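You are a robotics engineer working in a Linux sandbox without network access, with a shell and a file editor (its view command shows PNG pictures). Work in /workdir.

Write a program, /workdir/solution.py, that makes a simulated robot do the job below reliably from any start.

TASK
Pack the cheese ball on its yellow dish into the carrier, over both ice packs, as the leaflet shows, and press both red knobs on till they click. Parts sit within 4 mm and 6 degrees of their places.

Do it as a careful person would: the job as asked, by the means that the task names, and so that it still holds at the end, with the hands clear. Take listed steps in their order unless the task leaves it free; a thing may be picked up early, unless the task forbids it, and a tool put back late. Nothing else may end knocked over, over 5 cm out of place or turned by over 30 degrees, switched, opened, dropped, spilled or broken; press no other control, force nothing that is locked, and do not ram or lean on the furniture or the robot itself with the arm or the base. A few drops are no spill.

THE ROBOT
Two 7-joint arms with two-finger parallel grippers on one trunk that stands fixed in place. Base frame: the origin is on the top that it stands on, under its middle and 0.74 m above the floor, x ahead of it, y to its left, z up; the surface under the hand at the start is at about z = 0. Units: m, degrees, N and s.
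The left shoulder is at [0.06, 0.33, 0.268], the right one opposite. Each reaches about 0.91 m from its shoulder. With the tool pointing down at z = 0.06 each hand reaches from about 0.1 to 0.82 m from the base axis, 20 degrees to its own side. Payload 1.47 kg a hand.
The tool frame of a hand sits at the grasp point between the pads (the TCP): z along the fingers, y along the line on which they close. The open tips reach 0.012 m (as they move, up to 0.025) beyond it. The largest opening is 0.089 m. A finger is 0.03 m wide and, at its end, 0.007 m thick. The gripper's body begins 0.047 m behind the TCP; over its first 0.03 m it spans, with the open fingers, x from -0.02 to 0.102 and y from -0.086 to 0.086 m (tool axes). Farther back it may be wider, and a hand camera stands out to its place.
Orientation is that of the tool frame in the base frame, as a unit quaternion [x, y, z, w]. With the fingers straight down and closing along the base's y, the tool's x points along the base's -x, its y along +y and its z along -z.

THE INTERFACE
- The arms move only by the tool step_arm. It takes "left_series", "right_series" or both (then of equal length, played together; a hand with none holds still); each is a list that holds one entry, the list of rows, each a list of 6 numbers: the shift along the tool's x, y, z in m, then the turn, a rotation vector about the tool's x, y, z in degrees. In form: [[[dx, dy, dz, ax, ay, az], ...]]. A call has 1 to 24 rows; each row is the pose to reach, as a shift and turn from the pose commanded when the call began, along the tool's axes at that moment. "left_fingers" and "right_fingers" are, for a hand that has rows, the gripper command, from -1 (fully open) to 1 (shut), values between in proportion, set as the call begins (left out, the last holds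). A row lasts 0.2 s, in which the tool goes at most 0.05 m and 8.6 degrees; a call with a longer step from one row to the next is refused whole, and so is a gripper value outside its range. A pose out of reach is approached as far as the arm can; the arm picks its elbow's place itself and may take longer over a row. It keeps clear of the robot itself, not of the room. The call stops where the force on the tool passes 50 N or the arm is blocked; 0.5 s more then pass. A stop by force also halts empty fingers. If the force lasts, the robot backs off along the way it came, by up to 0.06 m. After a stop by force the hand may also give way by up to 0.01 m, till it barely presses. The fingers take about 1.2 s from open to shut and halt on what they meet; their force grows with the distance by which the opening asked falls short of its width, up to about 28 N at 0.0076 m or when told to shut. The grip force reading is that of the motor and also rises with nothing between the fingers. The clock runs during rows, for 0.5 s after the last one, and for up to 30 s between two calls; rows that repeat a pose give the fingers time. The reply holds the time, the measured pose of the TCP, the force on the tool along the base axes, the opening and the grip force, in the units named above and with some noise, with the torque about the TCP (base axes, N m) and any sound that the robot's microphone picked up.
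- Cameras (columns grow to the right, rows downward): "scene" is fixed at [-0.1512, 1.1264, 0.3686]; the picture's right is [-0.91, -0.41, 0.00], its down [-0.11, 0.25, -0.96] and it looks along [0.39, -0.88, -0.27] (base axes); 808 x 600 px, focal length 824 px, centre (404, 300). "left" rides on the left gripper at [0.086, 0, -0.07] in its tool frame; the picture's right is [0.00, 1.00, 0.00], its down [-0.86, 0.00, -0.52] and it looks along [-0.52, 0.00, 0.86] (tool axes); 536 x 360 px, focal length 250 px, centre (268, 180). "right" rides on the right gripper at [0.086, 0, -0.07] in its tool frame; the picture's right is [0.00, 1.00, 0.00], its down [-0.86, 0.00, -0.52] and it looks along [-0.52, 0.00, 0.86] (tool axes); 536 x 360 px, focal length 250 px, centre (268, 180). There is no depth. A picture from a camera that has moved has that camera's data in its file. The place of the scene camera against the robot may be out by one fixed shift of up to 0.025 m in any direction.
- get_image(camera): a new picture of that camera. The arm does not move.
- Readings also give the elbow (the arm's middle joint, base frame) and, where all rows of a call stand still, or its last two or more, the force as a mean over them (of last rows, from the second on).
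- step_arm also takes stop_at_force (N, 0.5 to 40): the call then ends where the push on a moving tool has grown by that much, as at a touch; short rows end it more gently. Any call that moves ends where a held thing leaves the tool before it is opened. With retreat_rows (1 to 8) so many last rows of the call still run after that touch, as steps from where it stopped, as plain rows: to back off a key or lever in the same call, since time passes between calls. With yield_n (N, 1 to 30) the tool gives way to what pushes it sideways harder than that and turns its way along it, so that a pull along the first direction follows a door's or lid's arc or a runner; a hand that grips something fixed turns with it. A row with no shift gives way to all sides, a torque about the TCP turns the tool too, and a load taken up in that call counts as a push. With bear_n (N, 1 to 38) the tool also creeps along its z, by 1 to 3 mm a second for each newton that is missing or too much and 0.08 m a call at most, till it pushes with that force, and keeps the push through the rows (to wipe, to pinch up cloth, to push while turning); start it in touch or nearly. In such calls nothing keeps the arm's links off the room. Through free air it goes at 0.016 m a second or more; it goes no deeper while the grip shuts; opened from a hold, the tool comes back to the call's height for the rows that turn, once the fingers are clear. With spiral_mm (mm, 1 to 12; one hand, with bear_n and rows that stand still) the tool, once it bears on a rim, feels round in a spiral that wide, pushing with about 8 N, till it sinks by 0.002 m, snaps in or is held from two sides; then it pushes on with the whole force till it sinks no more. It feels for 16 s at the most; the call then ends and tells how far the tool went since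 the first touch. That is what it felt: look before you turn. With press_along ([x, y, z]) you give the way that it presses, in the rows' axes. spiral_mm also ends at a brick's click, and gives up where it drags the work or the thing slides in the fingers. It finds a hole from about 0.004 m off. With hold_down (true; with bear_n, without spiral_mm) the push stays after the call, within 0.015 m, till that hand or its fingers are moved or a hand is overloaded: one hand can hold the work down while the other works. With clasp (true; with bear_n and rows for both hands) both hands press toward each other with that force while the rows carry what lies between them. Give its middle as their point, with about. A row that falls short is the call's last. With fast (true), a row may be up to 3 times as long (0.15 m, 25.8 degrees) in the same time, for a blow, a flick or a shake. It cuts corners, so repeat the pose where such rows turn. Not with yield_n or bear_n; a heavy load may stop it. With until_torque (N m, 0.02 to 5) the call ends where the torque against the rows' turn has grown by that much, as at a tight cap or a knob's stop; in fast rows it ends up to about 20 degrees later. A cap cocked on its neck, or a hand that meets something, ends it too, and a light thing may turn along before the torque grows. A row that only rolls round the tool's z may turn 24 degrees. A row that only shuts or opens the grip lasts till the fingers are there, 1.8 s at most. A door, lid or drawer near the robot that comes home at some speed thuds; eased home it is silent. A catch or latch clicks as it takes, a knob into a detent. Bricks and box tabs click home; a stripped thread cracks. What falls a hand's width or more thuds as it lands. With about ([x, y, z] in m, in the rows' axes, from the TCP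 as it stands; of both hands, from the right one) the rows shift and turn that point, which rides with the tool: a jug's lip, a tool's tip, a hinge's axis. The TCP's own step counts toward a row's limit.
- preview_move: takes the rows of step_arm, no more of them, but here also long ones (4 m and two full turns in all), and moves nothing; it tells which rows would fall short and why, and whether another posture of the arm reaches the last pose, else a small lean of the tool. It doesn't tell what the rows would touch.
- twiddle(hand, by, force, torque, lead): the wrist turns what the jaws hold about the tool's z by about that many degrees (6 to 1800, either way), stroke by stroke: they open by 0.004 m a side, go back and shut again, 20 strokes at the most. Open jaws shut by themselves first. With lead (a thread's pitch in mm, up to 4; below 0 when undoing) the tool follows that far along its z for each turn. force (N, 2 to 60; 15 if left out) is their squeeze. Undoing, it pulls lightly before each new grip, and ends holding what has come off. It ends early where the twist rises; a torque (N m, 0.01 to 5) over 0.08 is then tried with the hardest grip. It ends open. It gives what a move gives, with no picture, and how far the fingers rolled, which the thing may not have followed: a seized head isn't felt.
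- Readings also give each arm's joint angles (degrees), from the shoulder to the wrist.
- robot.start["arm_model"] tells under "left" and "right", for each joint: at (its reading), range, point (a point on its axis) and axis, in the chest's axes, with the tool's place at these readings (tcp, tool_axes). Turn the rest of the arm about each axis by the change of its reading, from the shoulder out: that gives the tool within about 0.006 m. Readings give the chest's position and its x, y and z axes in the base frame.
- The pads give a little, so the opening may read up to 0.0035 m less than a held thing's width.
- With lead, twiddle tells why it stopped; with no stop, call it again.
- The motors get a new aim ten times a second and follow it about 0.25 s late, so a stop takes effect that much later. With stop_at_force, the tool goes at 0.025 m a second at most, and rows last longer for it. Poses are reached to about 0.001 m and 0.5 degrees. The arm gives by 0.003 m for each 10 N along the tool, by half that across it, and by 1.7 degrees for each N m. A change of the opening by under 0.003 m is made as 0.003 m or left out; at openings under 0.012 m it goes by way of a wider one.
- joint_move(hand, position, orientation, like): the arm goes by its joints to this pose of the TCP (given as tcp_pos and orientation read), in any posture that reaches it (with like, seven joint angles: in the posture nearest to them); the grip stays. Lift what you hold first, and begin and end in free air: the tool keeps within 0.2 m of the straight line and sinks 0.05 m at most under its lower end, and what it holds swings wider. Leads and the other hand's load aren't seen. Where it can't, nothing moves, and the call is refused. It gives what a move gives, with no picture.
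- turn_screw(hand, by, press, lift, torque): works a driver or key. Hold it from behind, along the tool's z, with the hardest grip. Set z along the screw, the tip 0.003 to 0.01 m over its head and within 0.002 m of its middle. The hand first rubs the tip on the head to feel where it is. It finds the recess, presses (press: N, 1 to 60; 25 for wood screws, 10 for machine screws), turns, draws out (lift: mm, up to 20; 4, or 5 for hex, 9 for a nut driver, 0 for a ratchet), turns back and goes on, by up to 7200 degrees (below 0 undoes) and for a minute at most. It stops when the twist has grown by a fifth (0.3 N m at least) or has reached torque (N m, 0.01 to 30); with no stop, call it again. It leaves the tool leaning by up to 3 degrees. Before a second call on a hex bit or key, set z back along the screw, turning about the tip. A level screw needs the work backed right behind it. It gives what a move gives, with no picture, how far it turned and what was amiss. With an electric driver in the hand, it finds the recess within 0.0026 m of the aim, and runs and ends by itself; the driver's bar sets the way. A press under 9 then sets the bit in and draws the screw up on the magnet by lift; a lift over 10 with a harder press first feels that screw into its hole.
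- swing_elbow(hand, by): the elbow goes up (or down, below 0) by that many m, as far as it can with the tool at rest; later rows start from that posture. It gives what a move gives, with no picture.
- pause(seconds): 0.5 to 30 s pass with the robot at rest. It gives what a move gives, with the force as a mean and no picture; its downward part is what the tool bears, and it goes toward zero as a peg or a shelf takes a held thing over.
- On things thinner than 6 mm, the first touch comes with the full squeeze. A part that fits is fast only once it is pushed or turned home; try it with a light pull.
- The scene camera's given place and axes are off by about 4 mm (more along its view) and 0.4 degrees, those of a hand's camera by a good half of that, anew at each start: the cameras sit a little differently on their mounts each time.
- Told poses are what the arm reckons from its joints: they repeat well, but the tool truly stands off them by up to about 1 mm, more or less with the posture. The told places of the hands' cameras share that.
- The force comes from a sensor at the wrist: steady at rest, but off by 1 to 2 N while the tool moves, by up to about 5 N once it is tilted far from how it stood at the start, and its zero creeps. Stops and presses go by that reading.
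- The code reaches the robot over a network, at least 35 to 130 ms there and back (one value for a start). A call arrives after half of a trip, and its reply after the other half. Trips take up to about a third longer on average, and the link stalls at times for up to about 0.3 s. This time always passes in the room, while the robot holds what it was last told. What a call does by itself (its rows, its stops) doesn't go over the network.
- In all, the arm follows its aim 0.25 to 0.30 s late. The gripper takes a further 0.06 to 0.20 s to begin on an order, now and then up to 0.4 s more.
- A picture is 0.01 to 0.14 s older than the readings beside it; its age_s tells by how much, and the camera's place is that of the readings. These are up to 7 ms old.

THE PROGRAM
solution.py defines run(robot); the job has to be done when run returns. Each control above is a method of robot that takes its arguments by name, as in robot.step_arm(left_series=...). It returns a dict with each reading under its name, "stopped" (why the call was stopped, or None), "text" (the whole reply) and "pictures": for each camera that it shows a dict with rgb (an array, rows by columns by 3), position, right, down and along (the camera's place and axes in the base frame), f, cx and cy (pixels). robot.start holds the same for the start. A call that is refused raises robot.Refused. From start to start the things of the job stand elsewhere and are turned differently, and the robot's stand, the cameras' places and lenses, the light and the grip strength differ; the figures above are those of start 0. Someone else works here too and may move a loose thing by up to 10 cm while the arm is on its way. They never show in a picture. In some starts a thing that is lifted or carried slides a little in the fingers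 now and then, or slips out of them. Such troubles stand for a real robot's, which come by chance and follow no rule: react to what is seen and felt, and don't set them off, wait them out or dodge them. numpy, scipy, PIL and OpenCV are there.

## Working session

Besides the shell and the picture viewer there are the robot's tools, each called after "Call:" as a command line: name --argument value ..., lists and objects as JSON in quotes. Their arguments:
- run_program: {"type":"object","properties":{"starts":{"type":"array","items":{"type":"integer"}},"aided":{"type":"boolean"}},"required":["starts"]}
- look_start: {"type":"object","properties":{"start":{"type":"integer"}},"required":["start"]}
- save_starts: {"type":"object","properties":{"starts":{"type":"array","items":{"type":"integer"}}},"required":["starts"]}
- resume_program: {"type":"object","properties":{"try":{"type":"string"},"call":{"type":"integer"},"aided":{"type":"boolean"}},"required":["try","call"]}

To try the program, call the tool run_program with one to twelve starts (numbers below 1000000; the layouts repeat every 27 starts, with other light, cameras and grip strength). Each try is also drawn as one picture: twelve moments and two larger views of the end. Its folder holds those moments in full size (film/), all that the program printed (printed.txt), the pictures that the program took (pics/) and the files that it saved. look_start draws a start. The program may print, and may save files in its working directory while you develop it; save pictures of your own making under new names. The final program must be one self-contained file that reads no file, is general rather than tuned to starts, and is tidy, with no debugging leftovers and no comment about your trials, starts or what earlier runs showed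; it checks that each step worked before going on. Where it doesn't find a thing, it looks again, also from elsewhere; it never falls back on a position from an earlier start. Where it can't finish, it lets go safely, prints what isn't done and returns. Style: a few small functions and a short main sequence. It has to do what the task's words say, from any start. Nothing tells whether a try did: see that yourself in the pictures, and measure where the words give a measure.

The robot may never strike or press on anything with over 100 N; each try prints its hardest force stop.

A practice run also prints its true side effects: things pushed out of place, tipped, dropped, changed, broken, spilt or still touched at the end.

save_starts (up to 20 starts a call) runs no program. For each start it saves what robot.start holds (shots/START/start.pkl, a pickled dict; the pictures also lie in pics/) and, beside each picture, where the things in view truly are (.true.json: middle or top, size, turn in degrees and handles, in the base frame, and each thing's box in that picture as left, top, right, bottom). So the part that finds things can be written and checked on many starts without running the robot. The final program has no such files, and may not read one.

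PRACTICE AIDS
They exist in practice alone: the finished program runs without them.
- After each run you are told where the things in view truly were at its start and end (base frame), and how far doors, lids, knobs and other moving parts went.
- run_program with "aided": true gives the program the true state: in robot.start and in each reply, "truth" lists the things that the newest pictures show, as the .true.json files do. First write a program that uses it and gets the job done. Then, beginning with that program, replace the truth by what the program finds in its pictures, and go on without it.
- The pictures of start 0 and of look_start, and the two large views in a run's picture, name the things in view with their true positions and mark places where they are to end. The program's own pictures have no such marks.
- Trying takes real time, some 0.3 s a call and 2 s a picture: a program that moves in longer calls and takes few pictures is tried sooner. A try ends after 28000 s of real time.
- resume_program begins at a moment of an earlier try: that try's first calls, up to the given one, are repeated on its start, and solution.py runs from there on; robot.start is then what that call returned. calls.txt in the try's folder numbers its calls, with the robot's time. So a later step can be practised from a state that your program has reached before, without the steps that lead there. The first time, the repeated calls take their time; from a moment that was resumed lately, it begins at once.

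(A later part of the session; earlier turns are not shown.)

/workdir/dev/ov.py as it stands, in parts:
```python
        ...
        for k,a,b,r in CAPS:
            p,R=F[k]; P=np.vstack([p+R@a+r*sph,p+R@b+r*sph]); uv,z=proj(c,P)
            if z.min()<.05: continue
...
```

View /workdir/dev/m.png

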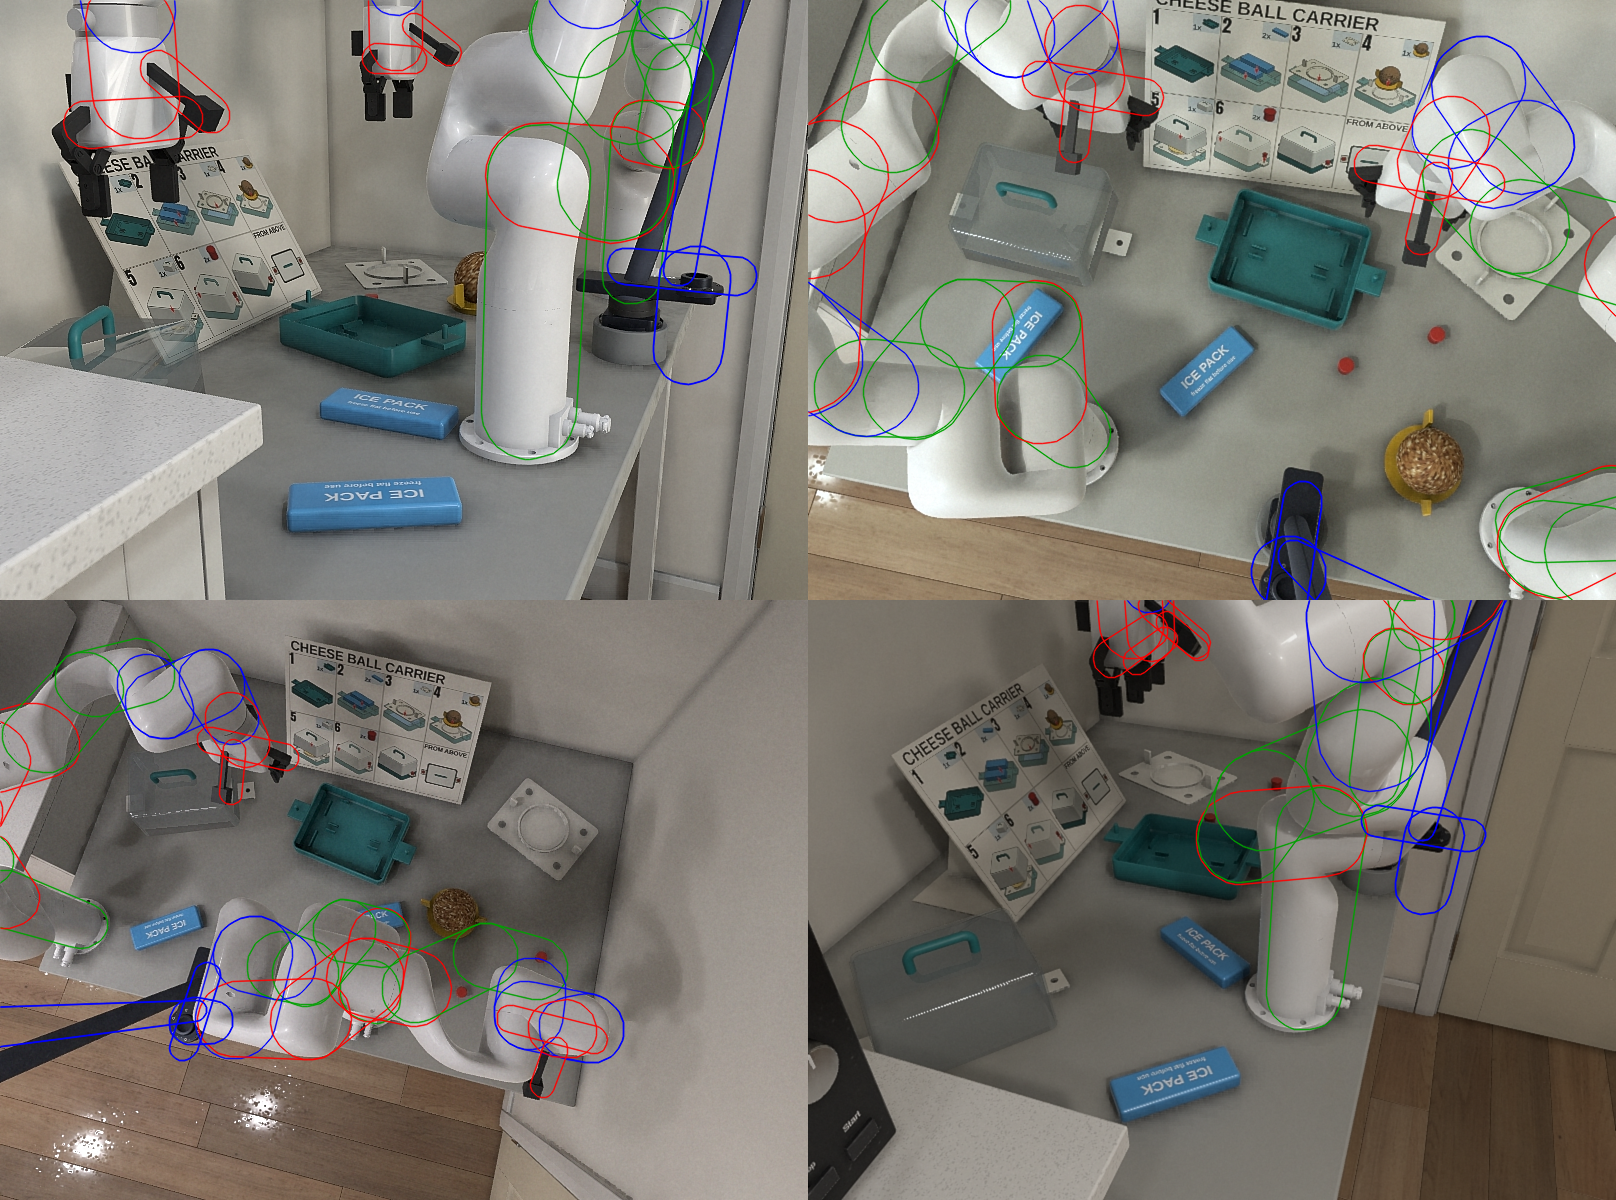

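```bash
cd /workdir; cat > dev/caps.py <<'E'
CAPS=[(7,(0,0,-.25),(0,0,0),.047),
(0,(0,0,0),(0,-.105,0),.05),
(1,(0,-.105,0),(0,-.1,.09),.05),(1,(0,-.1,.11),(0,0,.13),.05),(1,(0,0,.13),(0,0,.2),.048),
(2,(0,0,.2),(.0525,0,.293),.048),(2,(.0525,0,.293),(.0525,-.1,.293),.048),
(3,(0,-.1,0),(-.0775,-.09,.09),.045),(3,(-.0775,-.09,.09),(-.0775,0,.12),.045),(3,(-.0775,0,.12),(-.0775,0,.19),.045),
(4,(0,0,-.15),(0,-.07,-.07),.035),(4,(0,-.07,-.07),(0,-.07,0),.035),
(5,(0,-.05,0),(0,.02,0),.042),(5,(0,0,0),(-.076,0,0),.042),(5,(-.076,0,0),(-.076,0,.08),.042),
(6,(0,0,-.15),(0,0,-.085),.04),(6,(0,-.065,-.062),(0,.065,-.062),.021),(6,(.086,0,-.07),(.03,0,-.11),.017),
(8,(0,0,0),(0,0,.06),.045),(8,(-.07,0,.09),(.04,0,.09),.025),(8,(0,0,.1),(-.15,0,.8),.02)]
E
python3 dev/ov.py 0 1 3 22 | tail -1
```

```text
25 left [-0.3 -0.3 -0.1] [-0.03 -0.01 -0.1 ]
```

View /workdir/dev/m.png

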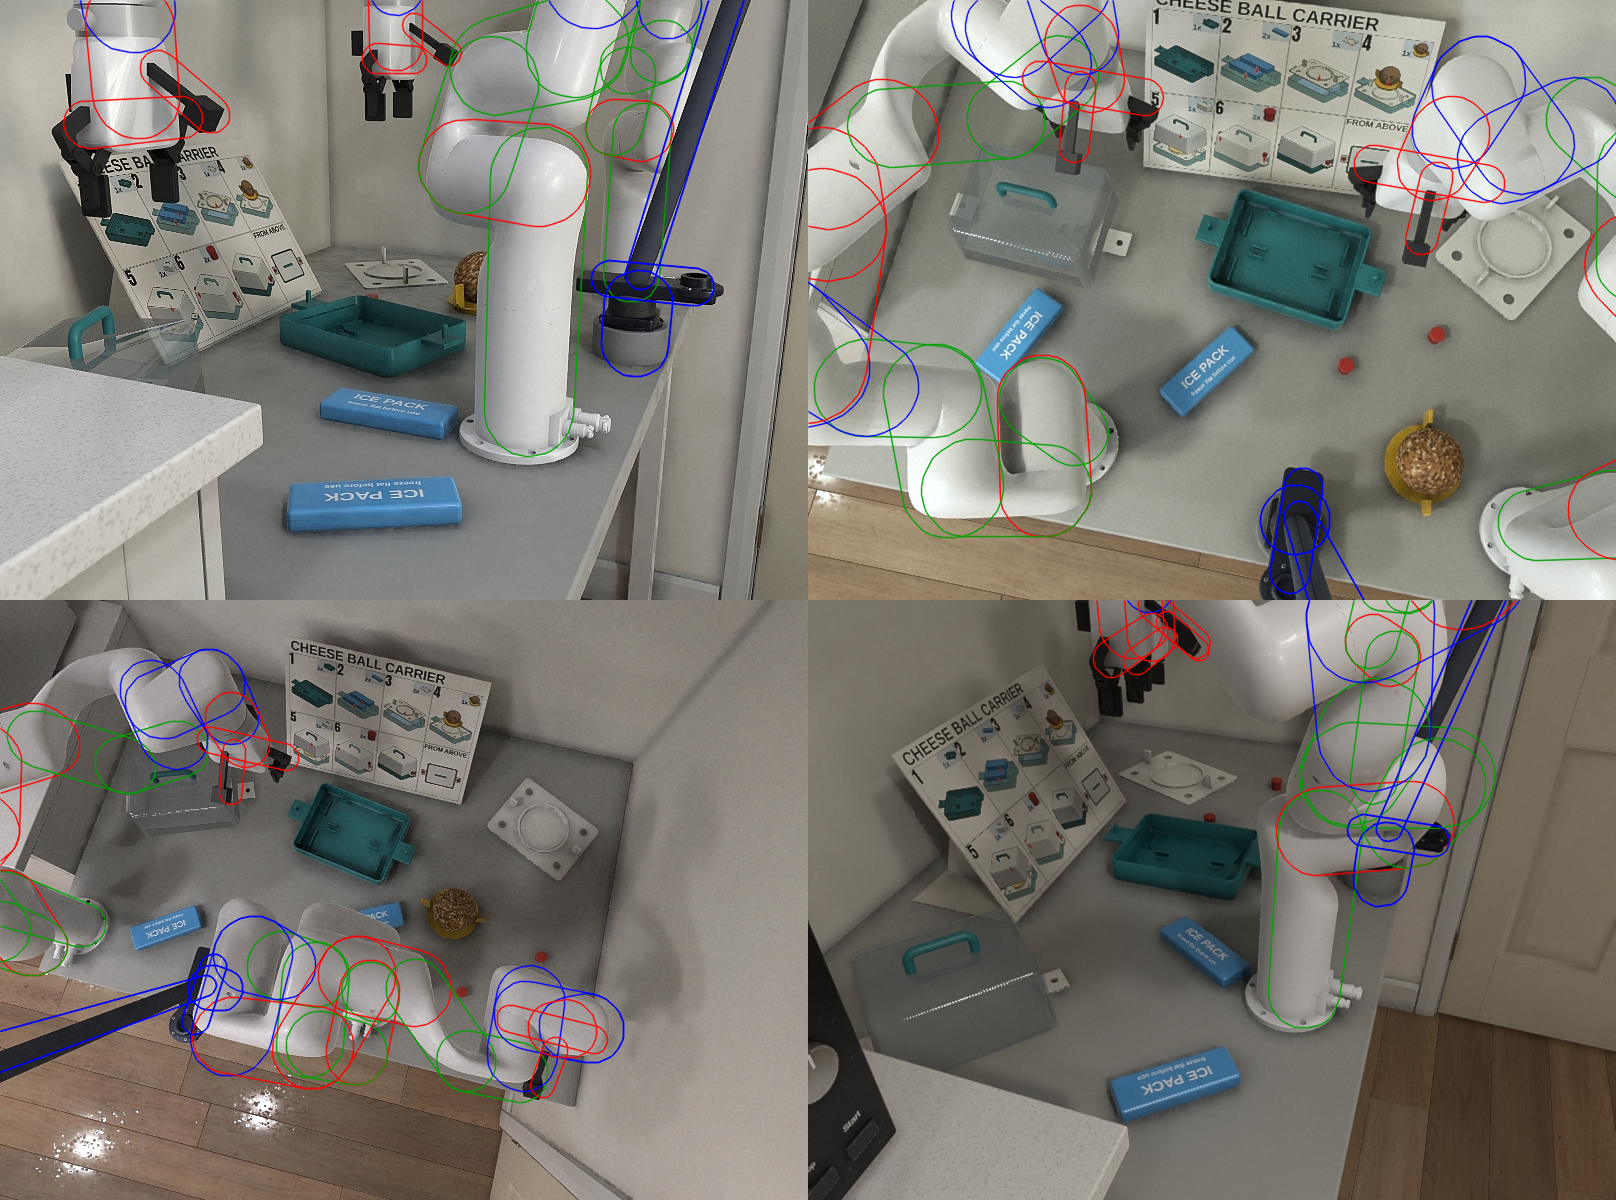

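```bash
cd /workdir; cat > dev/caps.py <<'E'
CAPS=[(7,(0,0,-.25),(0,0,0),.047),
(0,(0,0,0),(0,.09,0),.05),
(1,(0,.09,0),(0,.085,.09),.048),(1,(0,.085,.11),(0,0,.12),.048),(1,(0,0,.12),(0,0,.2),.048),
(2,(0,0,.2),(.0525,0,.293),.046),(2,(.0525,0,.293),(.0525,-.08,.293),.046),
(3,(0,-.08,0),(-.0775,-.07,.08),.042),(3,(-.0775,-.07,.08),(-.0775,0,.09),.042),(3,(-.0775,0,.09),(-.0775,0,.19),.042),
(4,(0,0,-.15),(0,-.06,-.07),.033),(4,(0,-.06,-.07),(0,-.06,0),.033),
(5,(0,-.04,0),(0,.025,0),.04),(5,(0,0,0),(-.076,0,0),.04),(5,(-.076,0,0),(-.076,0,.08),.04),
(6,(0,0,-.15),(0,0,-.085),.04),(6,(0,-.065,-.062),(0,.065,-.062),.021),(6,(.086,0,-.07),(.03,0,-.11),.017),
(8,(0,0,0),(0,0,.06),.045),(8,(-.07,0,.09),(.04,0,.09),.025),(8,(0,0,.1),(-.15,0,.8),.02)]
E
sed -i "s/p,R=F\[k\];/p,R=F[k]; M=np.array([1,SG[side][0],1]); a,b=M*a,M*b;/" dev/ov.py; python3 dev/ov.py 2 5 3 17 | tail -1
```

```text
25 left [-0.3 -0.3 -0.1] [-0.03 -0.01 -0.1 ]
```

View /workdir/dev/m.png

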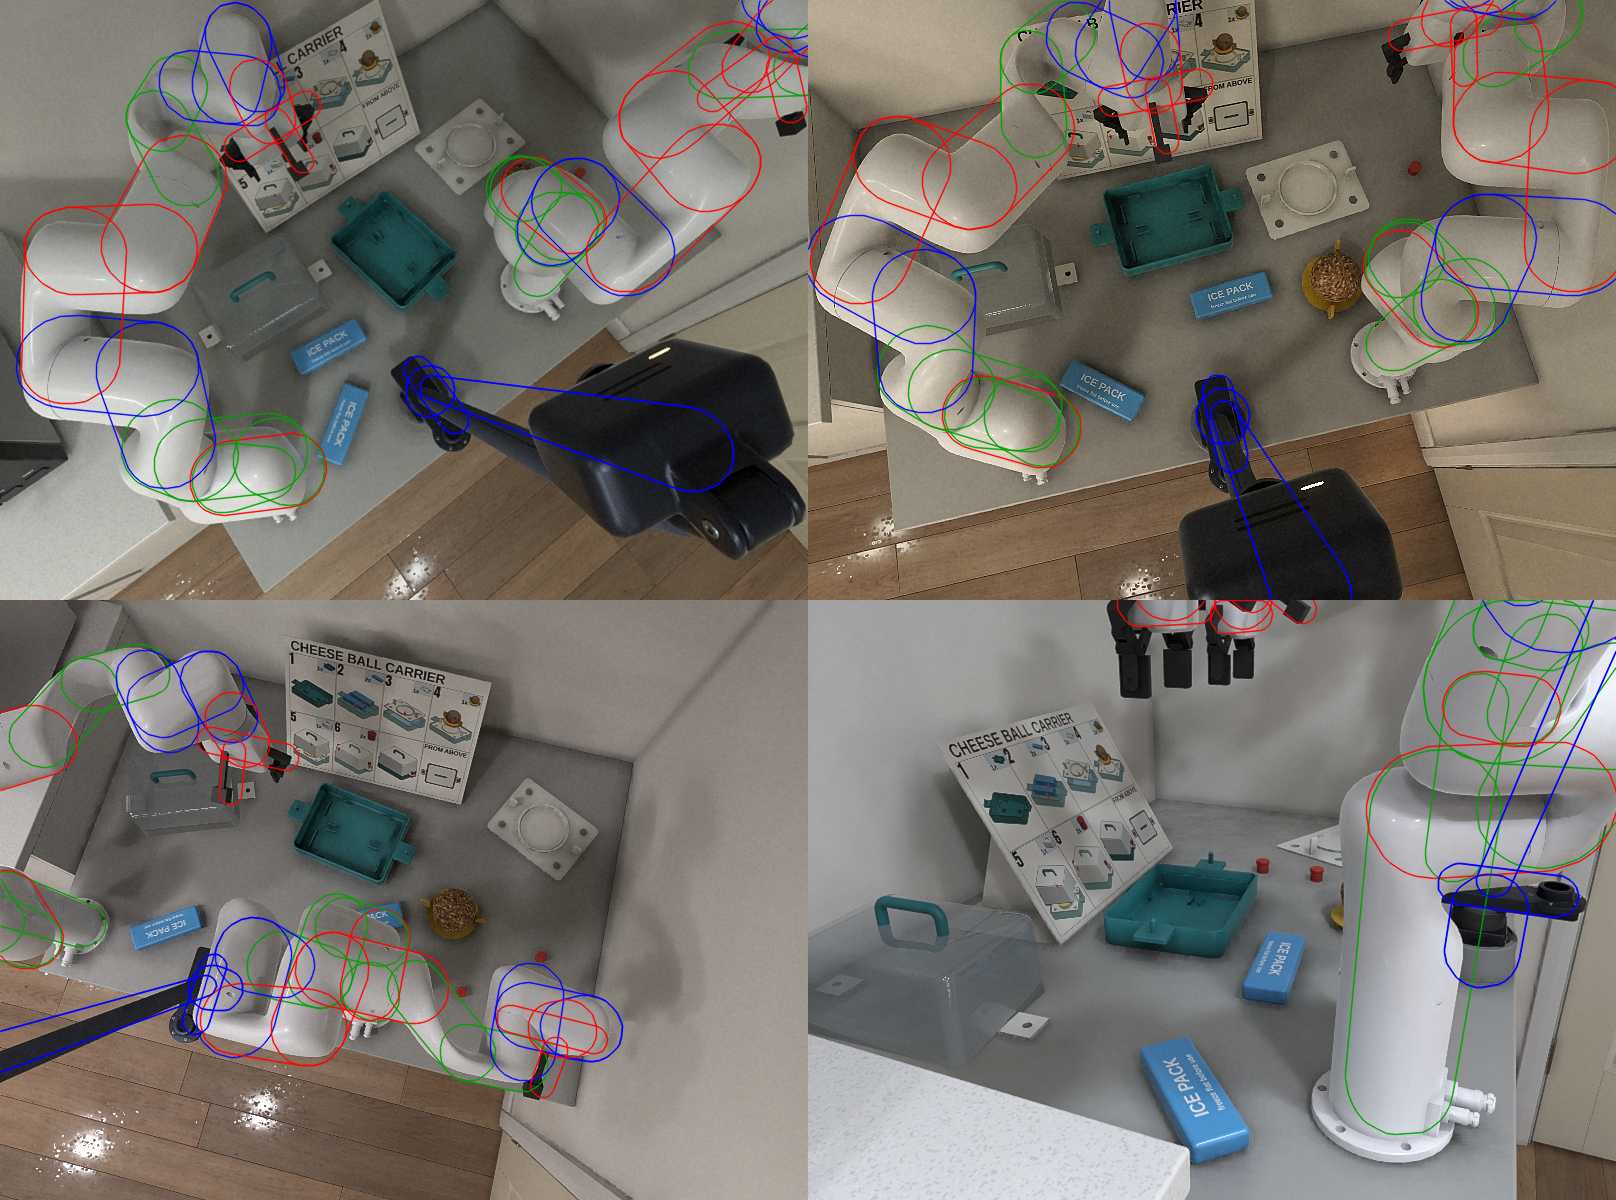

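```bash
cd /workdir; cat > dev/rect.py <<'E'
import pickle,sys,cv2,numpy as np,json
def load(png):
    c={k:np.array(v) if isinstance(v,list) else v for k,v in json.load(open(png[:-4]+'.json')).items()}
    c['rgb']=cv2.imread(png)[:,:,::-1].copy(); return c
def proj(c,P):
    d=P-c['position']; z=d@c['along']; return np.stack([c['cx']+c['f']*(d@c['right'])/z,c['cy']+c['f']*(d@c['down'])/z],-1),z
def rect(c,x0,x1,y0,y1,res,z=0,pose=(0,0,0),grid=.1):
    X,Y=np.meshgrid(np.arange(x0,x1,res),np.arange(y1,y0,-res)); a=np.radians(pose[2])
    P=np.stack([pose[0]+np.cos(a)*X-np.sin(a)*Y,pose[1]+np.sin(a)*X+np.cos(a)*Y,X*0+z],-1)
    uv,d=proj(c,P); uv[d<0]=-9; uv=(uv-.5).astype(np.float32)
    im=cv2.remap(c['rgb'][:,:,::-1],uv[...,0],uv[...,1],cv2.INTER_CUBIC); o=im.copy()
    for g in np.arange(np.ceil(x0/grid),x1/grid)*grid:
        u=int(round((g-x0)/res)); cv2.line(o,(u,0),(u,9999),(0,255,255),1); cv2.putText(im,f'{g*1000:.0f}',(u,10),0,.33,(0,0,255));cv2.putText(o,f'{g*1000:.0f}',(u,10),0,.33,(0,0,255))
    for g in np.arange(np.ceil(y0/grid),y1/grid)*grid:
        v=int(round((y1-g)/res)); cv2.line(o,(0,v),(9999,v),(0,255,255),1); cv2.putText(im,f'{g*1000:.0f}',(0,v),0,.33,(0,0,255));cv2.putText(o,f'{g*1000:.0f}',(0,v),0,.33,(0,0,255))
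    return cv2.addWeighted(im,.75,o,.25,0)
def tile(ims,cols,out='dev/m.png'):
    ims=list(ims)
    while len(ims)%cols: ims.append(ims[0]*0)
    cv2.imwrite(out,np.vstack([np.hstack(ims[i:i+cols]) for i in range(0,len(ims),cols)]))
if __name__=='__main__':
    ims=[]
    for s in map(int,sys.argv[1:]):
        c=pickle.load(open(f'shots/{s}/start.pkl','rb'))['pictures']['scene']
        im=rect(c,-.2,1.0,-1,.9,.004); cv2.putText(im,str(s),(30,40),0,.8,(255,0,0),2); ims.append(im)
    tile(ims,5)
E
python3 dev/rect.py 3 4 9 10 12 13 16 21 23 25
```

```text
(no output)
```

View /workdir/dev/m.png

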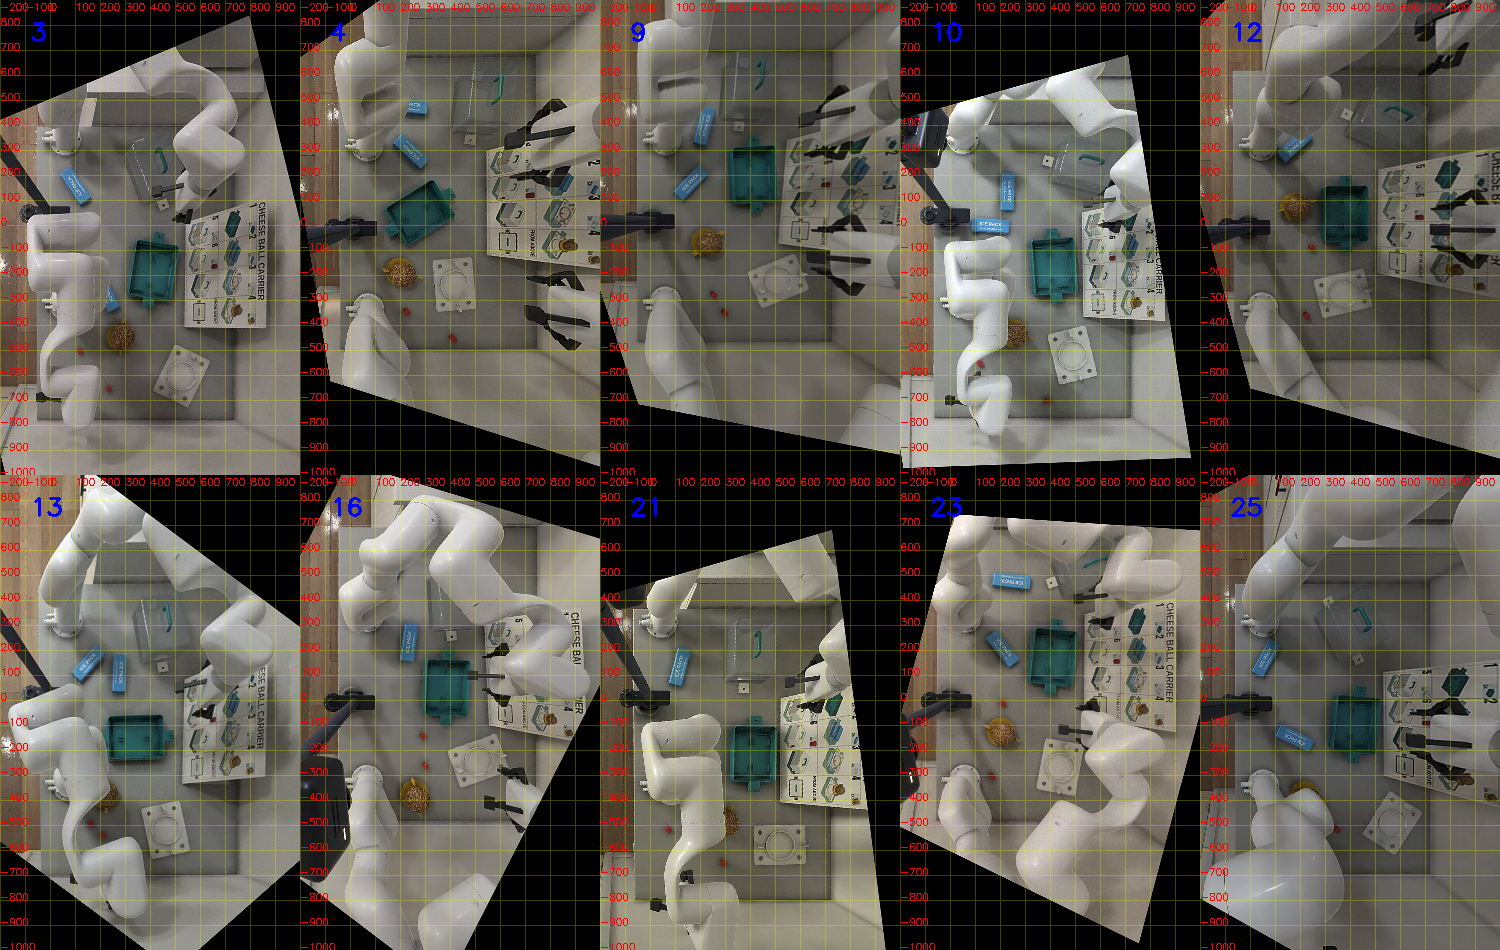

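```bash
cd /workdir; python3 - <<'E'
import pickle,cv2,numpy as np,sys
sys.path.insert(0,'dev'); from rect import *
ims=[]
for s in (24,14):
    c=pickle.load(open(f'shots/{s}/start.pkl','rb'))['pictures']['scene']; im=c['rgb'][:,:,::-1].copy()
    e={24:.68,14:.48}[s]
    for lo,hi,col in (((.12,e,0),(.74,e+.8,.16),(0,0,255)),((.2,e+.12,.16),(.7,e+.6,.5),(0,255,0))):
        V=np.array([[x,y,z] for x in (lo[0],hi[0]) for y in (lo[1],hi[1]) for z in (lo[2],hi[2])]); uv,_=proj(c,V)
        for i in range(8):
            for j in range(i):
                if (V[i]!=V[j]).sum()==1: cv2.line(im,tuple(map(int,uv[i])),tuple(map(int,uv[j])),col,1)
    ims.append(im)
tile(ims,2)
E
```

```text
(no output)
```

View /workdir/dev/m.png

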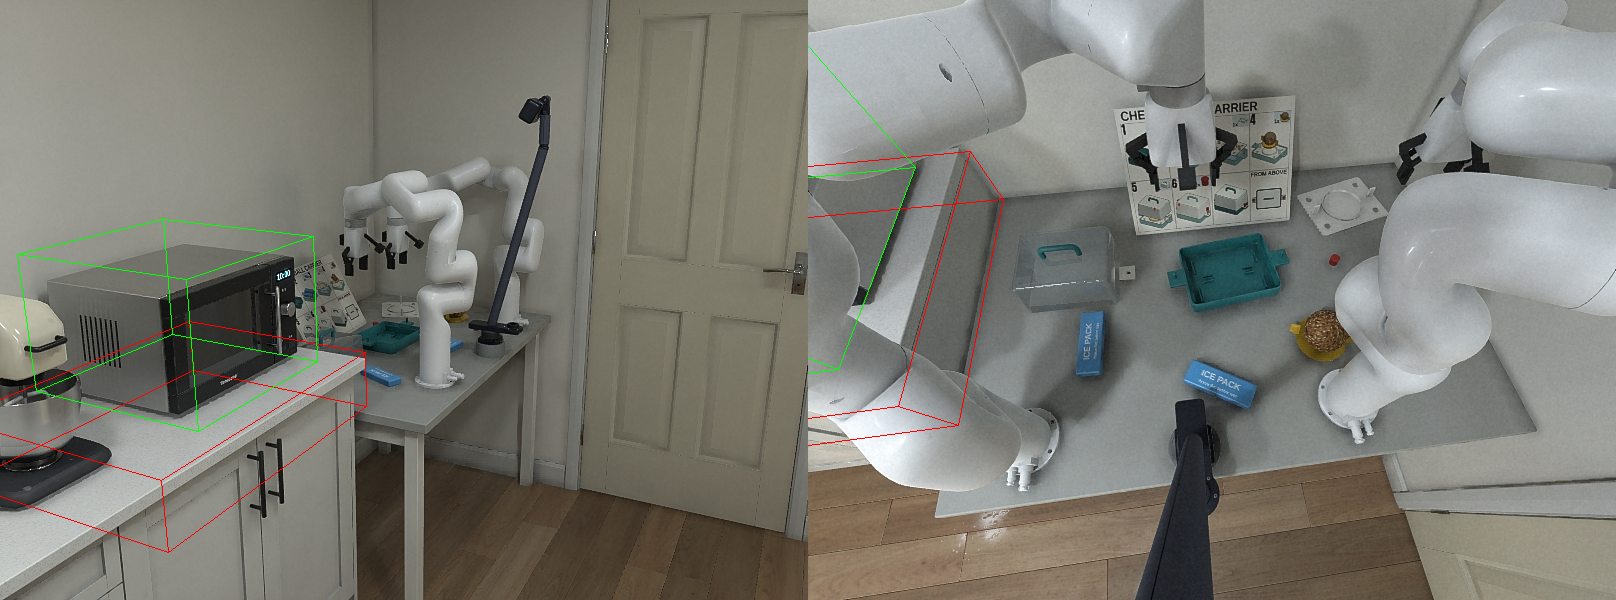

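```bash
cd /workdir; python3 - <<'E'
import sys; sys.path.insert(0,'dev'); from rect import *
P='runs/004_start1/pics/'
a=load(P+'022_right.png'); b=load(P+'024_right.png')
pose=(.402,.068,-98)
f=lambda c,z:cv2.convertScaleAbs(rect(c,-.16,.16,-.095,.095,.0004,z,pose,.02),alpha=1.6)
tile([f(a,.04),f(b,.04),f(a,.005),f(b,.005)],2)
E
```

```text
(no output)
```

View /workdir/dev/m.png

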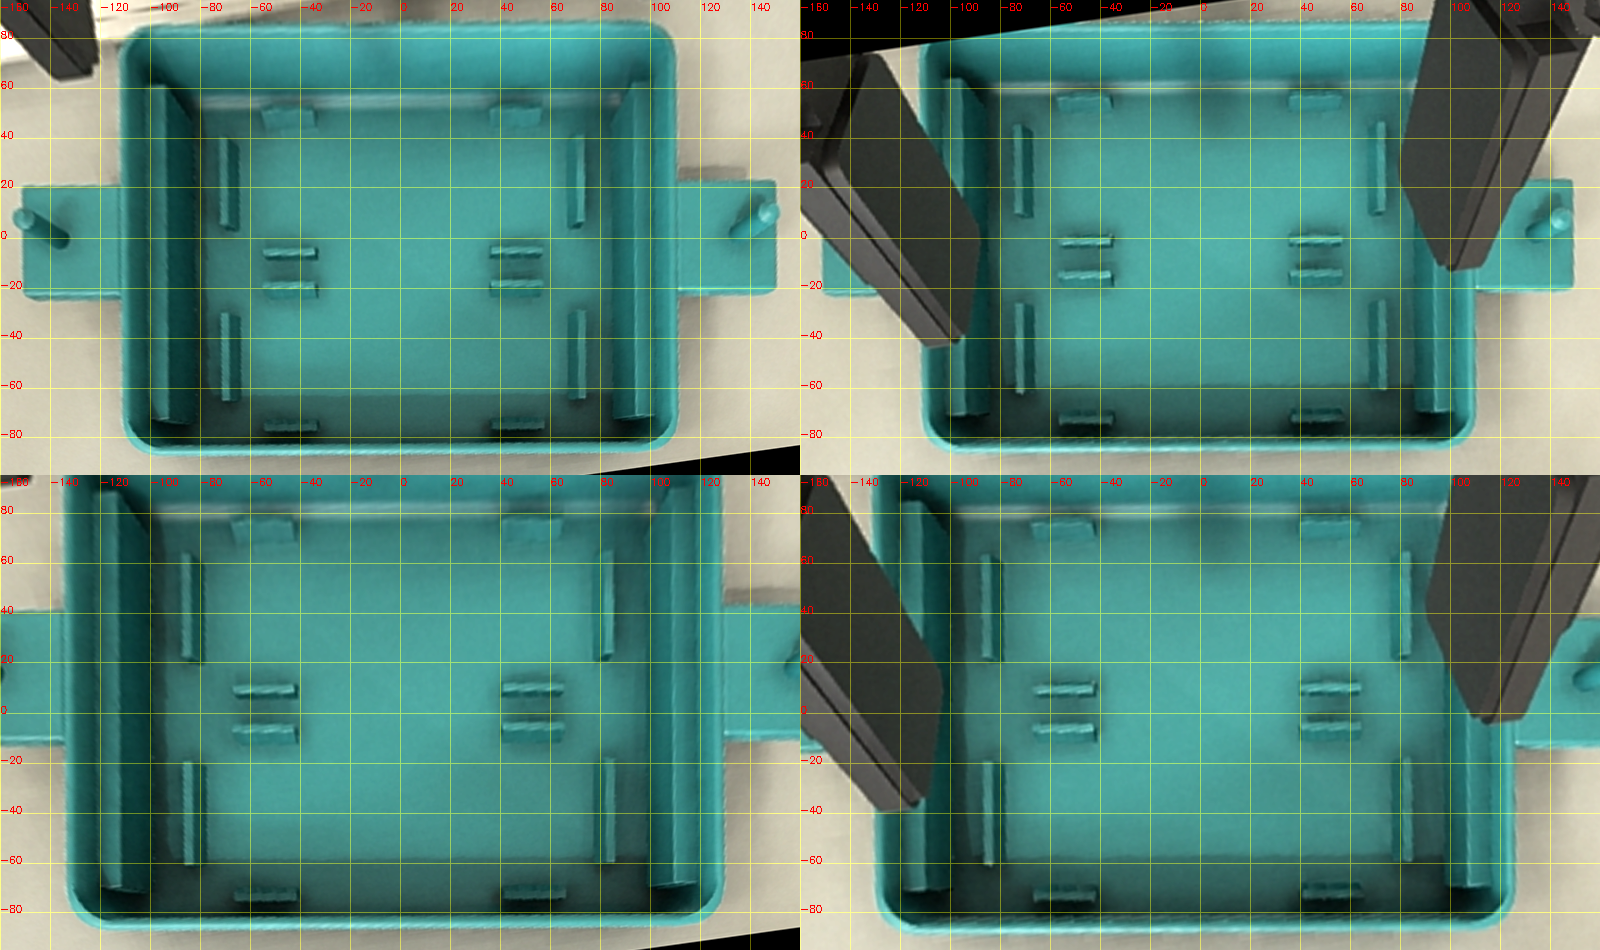

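```bash
cd /workdir; mkdir -p src; cat > src/a_head.py <<'E'
"""Packs the cheese ball carrier: two ice packs, shelf, dish, dome and two knobs."""
import heapq
import itertools

import cv2
import numpy as np
from scipy.spatial.transform import Rotation


class Trouble(Exception):
    """A step did not work out."""


# ---------------------------------------------------------------- poses

def turn(axis, degrees):
    """Rotation matrices about a coordinate axis, for any array of angles."""
    angle = np.radians(degrees)
    i, j = (axis + 1) % 3, (axis + 2) % 3
    matrix = np.zeros(np.shape(angle) + (3, 3))
    matrix[..., axis, axis] = 1
    matrix[..., i, i] = matrix[..., j, j] = np.cos(angle)
    matrix[..., j, i] = np.sin(angle)
    matrix[..., i, j] = -np.sin(angle)
    return matrix


def pose(x=0.0, y=0.0, z=0.0, yaw=0.0, pitch=0.0, roll=0.0):
    matrix = np.eye(4)
    matrix[:3, :3] = turn(2, yaw) @ turn(1, pitch) @ turn(0, roll)
    matrix[:3, 3] = x, y, z
    return matrix


def nudge(step):
    """The pose for a shift (m) and a rotation vector (rad)."""
    matrix = pose(*step[:3])
    matrix[:3, :3] = Rotation.from_rotvec(step[3:]).as_matrix()
    return matrix


def carry(frame, points):
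    return np.asarray(points, float) @ frame[:3, :3].T + frame[:3, 3]


def raised(frame, height):
    return pose(z=height) @ frame


def yaw_of(frame):
    return np.degrees(np.arctan2(frame[1, 0], frame[0, 0]))


def wrap(degrees, period=360.0):
    return (degrees + period / 2) % period - period / 2


def gap(a, b):
    """Distance (m) and angle (degrees) between two poses."""
    angle = Rotation.from_matrix(a[:3, :3].T @ b[:3, :3]).magnitude()
    return np.linalg.norm(a[:3, 3] - b[:3, 3]), np.degrees(angle)


inv = np.linalg.inv
DOWN = pose(pitch=180)

E
cat > src/b_arm.py <<'E'

# ---------------------------------------------------------------- the arm's shape

# The right arm's chain; the left arm is its mirror image.
LINKS = np.array([[0, 0, 0], [0, 0, 0], [0, 0, 0], [.0525, 0, .293], [-.0775, 0, .3425],
                  [0, 0, 0], [-.076, 0, .247]])
LOW = np.array([-175, -116, -175, -3, -175, -95, -175])
HIGH = np.array([175, 118, 175, 181, 175, 178, 175])
PARKED = np.array([80, 8, -80, 50, 0, 128, 0.0])
WIDE_OPEN = .089
# Capsules round the links: joint frame, one end, other end, radius.
HULL = [(0, (0, 0, -.25), (0, 0, 0), .047), (0, (0, 0, 0), (0, .09, 0), .05),
        (1, (0, .09, 0), (0, .085, .11), .048), (1, (0, .085, .11), (0, 0, .12), .048),
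        (2, (0, 0, .12), (0, 0, .2), .048), (2, (0, 0, .2), (.0525, 0, .293), .046),
        (2, (.0525, 0, .293), (.0525, -.08, .293), .046),
        (3, (0, -.08, 0), (-.0775, -.07, .08), .042), (3, (-.0775, -.07, .08), (-.0775, 0, .09), .042),
        (3, (-.0775, 0, .09), (-.0775, 0, .19), .042),
        (4, (0, 0, -.15), (0, -.06, -.07), .033), (4, (0, -.06, -.07), (0, -.06, 0), .035),
        (5, (0, -.04, 0), (0, .025, 0), .041), (5, (0, 0, 0), (-.076, 0, 0), .041),
        (5, (-.076, 0, 0), (-.076, 0, .09), .041),
        (6, (0, -.015, -.125), (0, .015, -.125), .039), (6, (0, -.025, -.092), (0, .025, -.092), .03),
        (6, (.04, 0, -.105), (.086, 0, -.07), .012), (6, (.087, -.004, -.07), (.087, .004, -.07), .019)]


def beads(start, end, radius):
    """A capsule as a row of spheres: x, y, z, radius."""
    count = int(np.ceil(np.linalg.norm(np.subtract(end, start)) / (.8 * radius))) + 1
    return np.linspace([*start, radius], [*end, radius], count)


def tip_reach(opening):
    """How far the fingertips reach beyond the TCP at this opening."""
    return np.sqrt(.055 ** 2 - (opening / 2 - .009) ** 2) - .030


def chain(joints):
    """Origins and axes of the seven joint frames, seen from the shoulder; the last is the tool."""
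    place, axes, frames = np.zeros(3), np.eye(3), []
    for j, link in enumerate(LINKS):
        place = place + axes @ link
        axes = axes @ turn(1 if j % 2 else 2, joints[..., j] + 180 * (j == 6))
        frames.append((place, axes))
    return frames


def solve(tool, rolls):
    """Joint angles [roll, branch, 7] for a tool pose seen from the shoulder; NaN if there are none."""
    rolls = np.asarray(rolls, float)
    hand = tool[:3, :3] @ turn(2, -rolls - 180)
    wrist = tool[:3, 3] - hand @ LINKS[6]
    upper, fore = LINKS[3], LINKS[4]
    bend = (np.sum(wrist ** 2, 1) - upper @ upper - fore @ fore) / (
        2 * np.linalg.norm(upper) * np.linalg.norm(fore))
    found = []
    with np.errstate(invalid="ignore"):
        q4 = np.degrees(np.arccos(bend) + np.arctan(upper[0] / upper[2]) - np.arctan(fore[0] / fore[2]))
        in_fore = turn(1, -q4) @ upper + fore
        in_hand = np.einsum("nij,ni->nj", hand, wrist)
        swing = np.arccos(in_fore[:, 2] / np.hypot(in_hand[:, 0], in_hand[:, 2]))
    for sign in (1, -1):
        q6 = np.degrees(sign * swing - np.arctan2(in_hand[:, 0], in_hand[:, 2]))
        bent = np.einsum("nij,nj->ni", turn(1, q6), in_hand)
        q5 = np.degrees(np.arctan2(0, in_fore[:, 0]) - np.arctan2(bent[:, 1], bent[:, 0]))
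        m = hand @ turn(1, -q6) @ turn(2, -q5) @ turn(1, -q4)
        q1, q3 = np.degrees([np.arctan2(m[:, 1, 2], m[:, 0, 2]), np.arctan2(m[:, 2, 1], -m[:, 2, 0])])
        q2 = np.degrees(np.arccos(np.clip(m[:, 2, 2], -1, 1)))
        found += [[q1, q2, q3, q4, q5, q6, rolls], [q1 + 180, -q2, q3 + 180, q4, q5, q6, rolls]]
    joints = wrap(np.transpose(found, (2, 0, 1)))
    joints[~np.all((joints > LOW + 4) & (joints < HIGH - 4), axis=2)] = np.nan
    return joints


def strain(joints):
    """How awkward postures are: twisted, nearly stretched or folded, or close to a joint's end."""
    room = np.minimum(joints - LOW, HIGH - joints)
    return (np.sum(np.maximum(0, 1 - room / 25) ** 2, -1) + np.maximum(0, 1 - (joints[..., 3] - 23) / 30) ** 2
            + np.sum((joints[..., [0, 2, 4]] / [250, 130, 180]) ** 2, -1))


def box_distance(points, boxes):
    """Distance of each point from the nearest of the boxes (pose, half sizes)."""
    nearest = np.full(points.shape[:-1], np.inf)
    for frame, half in boxes:
        out = np.abs((points - frame[:3, 3]) @ frame[:3, :3]) - half
        inside = np.minimum(out.max(-1), 0)
        nearest = np.minimum(nearest, np.sqrt(np.sum(np.maximum(out, 0) ** 2, -1)) + inside)
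    return nearest


def sphere_distance(a, b):
    """Least distance between two sets of spheres [..., n, 4] and [..., m, 4]."""
    pa, pb = a[..., :3], np.swapaxes(b[..., :3], -1, -2)
    square = np.sum(pa ** 2, -1)[..., None] + np.sum(pb ** 2, -2)[..., None, :] - 2 * pa @ pb
    return (np.sqrt(np.maximum(square, 0)) - a[..., 3:] - b[..., None, :, 3]).min((-1, -2))


class Shape:
    """Kinematics and collision spheres of one arm."""

    def __init__(self, side, shoulder):
        self.mirror = np.diag([1.0, 1.0 if side == "right" else -1.0, 1.0, 1.0])
        self.root = pose(*shoulder) @ self.mirror
        self.hull = [np.vstack([beads(*c[1:]) for c in HULL if c[0] == j]) for j in range(7)]

    def tool(self, joints):
        frame = np.eye(4)
        frame[:3, 3], frame[:3, :3] = chain(joints)[-1]
        return self.root @ frame @ self.mirror

    def postures(self, tool, rolls):
        return solve(inv(self.root) @ tool @ self.mirror, rolls)

    def nearest(self, tool, like):
        """The posture for a tool pose that is closest to a given one, or None."""
        joints = self.postures(tool, like[6] + np.arange(-40, 41, 2)).reshape(-1, 7)
        away = np.linalg.norm(joints - like, axis=1)
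        return None if np.isnan(away).all() else joints[np.nanargmin(away)]

    def spheres(self, joints, opening=WIDE_OPEN, load=()):
        """Spheres in the room for each joint frame, and last for the fingers and their load."""
        side, tip = opening / 2, tip_reach(opening)
        knuckles = beads((0, -side - .022, -.067), (0, side + .022, -.067), .02)
        fingers = [beads((x, s * (side + .004), tip - .008), (x, s * (side + .012), -.04), .008)
                   for x in (-.008, .008) for s in (1, -1)]
        local = [*self.hull[:6], np.vstack([self.hull[6], knuckles]),
                 np.vstack([*fingers, np.reshape(load, (-1, 4))]) @ self.mirror]
        frames = chain(joints)
        groups = []
        for (place, axes), balls in zip(frames + frames[-1:], local):
            centres = carry(self.root, place[..., None, :] + balls[:, :3] @ np.swapaxes(axes, -1, -2))
            radii = np.broadcast_to(balls[:, 3:], centres.shape[:-1] + (1,))
            groups.append(np.concatenate([centres, radii], -1))
        return groups

    def clearance(self, joints, space, opening=WIDE_OPEN, load=()):
        """Least distance of the arm in these postures [n, 7] from itself and its surroundings."""
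        groups = self.spheres(joints, opening, load)
        limb, hand = np.concatenate(groups[1:7], 1), groups[7]
        limb_gap = box_distance(limb[..., :3], space["solid"] + space["work"]) - limb[..., 3]
        hand_gap = box_distance(hand[..., :3], space["solid"]) - hand[..., 3]
        return np.min([limb_gap.min(1), hand_gap.min(1),
                       sphere_distance(np.concatenate(groups[1:], 1), space["robot"]),
                       sphere_distance(np.concatenate(groups[4:], 1), np.concatenate(groups[:3], 1)),
                       sphere_distance(np.concatenate(groups[6:], 1), np.concatenate(groups[3:5], 1))], 0)

E
cat > dev/truth.py <<'E'
import json,pickle,numpy as np
KIND={'carrier base':'base','ice pack':'pack','carrier shelf':'shelf','cheese ball dish':'dish','carrier dome':'dome','locking knob':'knob','leaflet':'leaflet'}
def layout(s):
    th={}
    for c in ('scene','left','right'):
        for t in json.load(open(f'shots/{s}/pics/000_{c}.true.json'))['things']:
            th[(t['name'],tuple(t['centre']))]=t
    return [(KIND[t['name']],t['centre'][0],t['centre'][1],t['yaw']) for t in th.values()]
E
cat > dev/t1.py <<'E'
import sys,time; sys.path.insert(0,'dev'); from truth import *
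exec(open('src/a_head.py').read()+open('src/b_arm.py').read())
S={'left':Shape('left',(.06,.33,.268)),'right':Shape('right',(.06,-.33,.268))}
st=pickle.load(open('shots/1/start.pkl','rb'))
for k,s in S.items():
    q=np.array(st[k+'_joint angles']); T=s.tool(q); print(T[:3,3],st[k+'_tcp_pos'],s.nearest(T,q),q, s.tool(PARKED).round(2))
pole=np.vstack([beads((0,0,0),(0,0,.06),.045),beads((-.07,0,.09),(.04,0,.09),.025),beads((0,0,.1),(-.14,0,.65),.022)])
def space(side):
    o=S['left' if side=='right' else 'right']
    return dict(solid=[],work=[(pose(z=-.5),np.array([2,2,.5]))],robot=np.vstack([pole]+o.spheres(PARKED)))
print(S['right'].clearance(np.array([[48.0,-16.9,-20.4,173.9,-70.6,14.7,-84.3],[51.5,-17.6,-19.1,173.0,-64.1,17.9,-87.2],[55.5,-17.7,-19.3,171.9,-58.3,19.2,-93.8],[5.2,-24.9,4.4,177.7,-10.4,7.5,-160.4]]),space('right')))
sp=space('right')
for r in (.10,.11,.13,.15,.17,.2,.23,.26,.3,.4,.6,.68,.71):
    best=[]
    t=time.time()
    for yaw in range(0,360,30):
        T=pose(.06+r,-.33,.03,yaw)@DOWN
        q=S['right'].postures(T,np.arange(-170,171,5)).reshape(-1,7); q=q[~np.isnan(q[:,0])]
        if not len(q): continue
        c=S['right'].clearance(q,sp,.05); sc=strain(q)+2*np.maximum(0,1-c/.04)**2; i=np.argmin(sc); best.append((sc[i],c[i],yaw,q[i]))
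    if best:
        b=min(best,key=lambda b:b[0]); print(r,round(b[0],2),round(b[1],3),b[2],b[3].round(0),[round(x[1]*1000) for x in best],round(time.time()-t,2))
E
python3 dev/t1.py
```

```text
[0.4256172  0.34769927 0.28580287] [0.4257, 0.3477, 0.2864] [  72.2  -47.   -54.2  126.2  -36.4   86.7 -148.8] [  72.2  -47.   -54.2  126.2  -36.4   86.7 -148.8] [[ 1.   -0.    0.01  0.42]
 [-0.   -0.99  0.14  0.29]
 [ 0.01 -0.14 -0.99  0.58]
 [ 0.    0.    0.    1.  ]]
[ 0.38663399 -0.06044884  0.29365318] [0.3868, -0.0607, 0.2934] [  35.3  -10.7    3.9  117.5    0.7   73.2 -141.1] [  35.3  -10.7    3.9  117.5    0.7   73.2 -141.1] [[ 1.    0.    0.01  0.42]
 [ 0.   -0.99 -0.14 -0.29]
 [ 0.01  0.14 -0.99  0.58]
 [ 0.    0.    0.    1.  ]]
[0.05775407 0.06357186 0.07054975 0.05358713]
0.1 2.6 0.009 180 [  51.  -21.  -33.  175.  153.  -25. -135.] [-49, -19, -3, -13, -3, 8, 9, 8, -3, -13, -3, -19] 0.1
0.11 1.86 0.019 180 [  54.  -20.  -37.  174.  151.  -25. -135.] [-40, -13, 7, -4, 7, 17, 19, 17, 7, -4, 7, -13] 0.09
0.13 1.19 0.039 180 [  58.  -16.  -44.  169.  153.  -24. -140.] [-22, 1, 26, 16, 26, 37, 39, 37, 26, 16, 26, 1] 0.13
0.15 1.13 0.045 300 [ 70. -14. -57. 166. 151. -25. 100.] [-2, 18, 45, 36, 45, 57, 59, 57, 45, 36, 45, 18] 0.14
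0.17 1.12 0.065 60 [ 90. -22. -73. 165. 134. -30.   0.] [18, 35, 65, 56, 65, 75, 73, 74, 43, 56, 65, 35] 0.15
0.2 1.05 0.048 0 [103. -55. -84. 164. 106. -58.  85.] [48, 63, 66, 66, 66, 66, 66, 66, 66, 76, 66, 63] 0.14
0.23 0.71 0.06 210 [  6. -20.  -9. 177.  -8.  23. -25.] [62, 58, 58, 58, 58, 58, 58, 60, 60, 60, 60, 60] 0.23
0.26 0.37 0.077 30 [  0. -13.   0. 171.   0.  22. 150.] [74, 77, 77, 75, 73, 74, 77, 77, 77, 75, 73, 74] 0.22
0.3 0.09 0.077 30 [ -0.  -6.   0. 164.   0.  22. 150.] [74, 77, 77, 75, 73, 74, 77, 77, 77, 75, 73, 74] 0.22
0.4 0.0 0.077 180 [  0.  10.   0. 144.   0.  27.   0.] [74, 77, 77, 75, 73, 74, 77, 77, 77, 75, 73, 74] 0.19
0.6 0.0 0.077 210 [  0.  39.   0.  95.   0.  45. -30.] [77, 77, 77, 75, 73, 74, 77, 77, 77, 75, 73, 74] 0.06
0.68 0.0 0.077 210 [  0.  56.   0.  66.   0.  58. -30.] [74, 77, 77, 75, 73, 74, 77, 77, 77, 75, 73, 74] 0.05
0.71 0.03 0.077 30 [  0.  66.  -0.  47.   0.  67. 150.] [75, 77, 77, 75, 73, 74, 77, 77, 77, 75, 73, 74] 0.04
```

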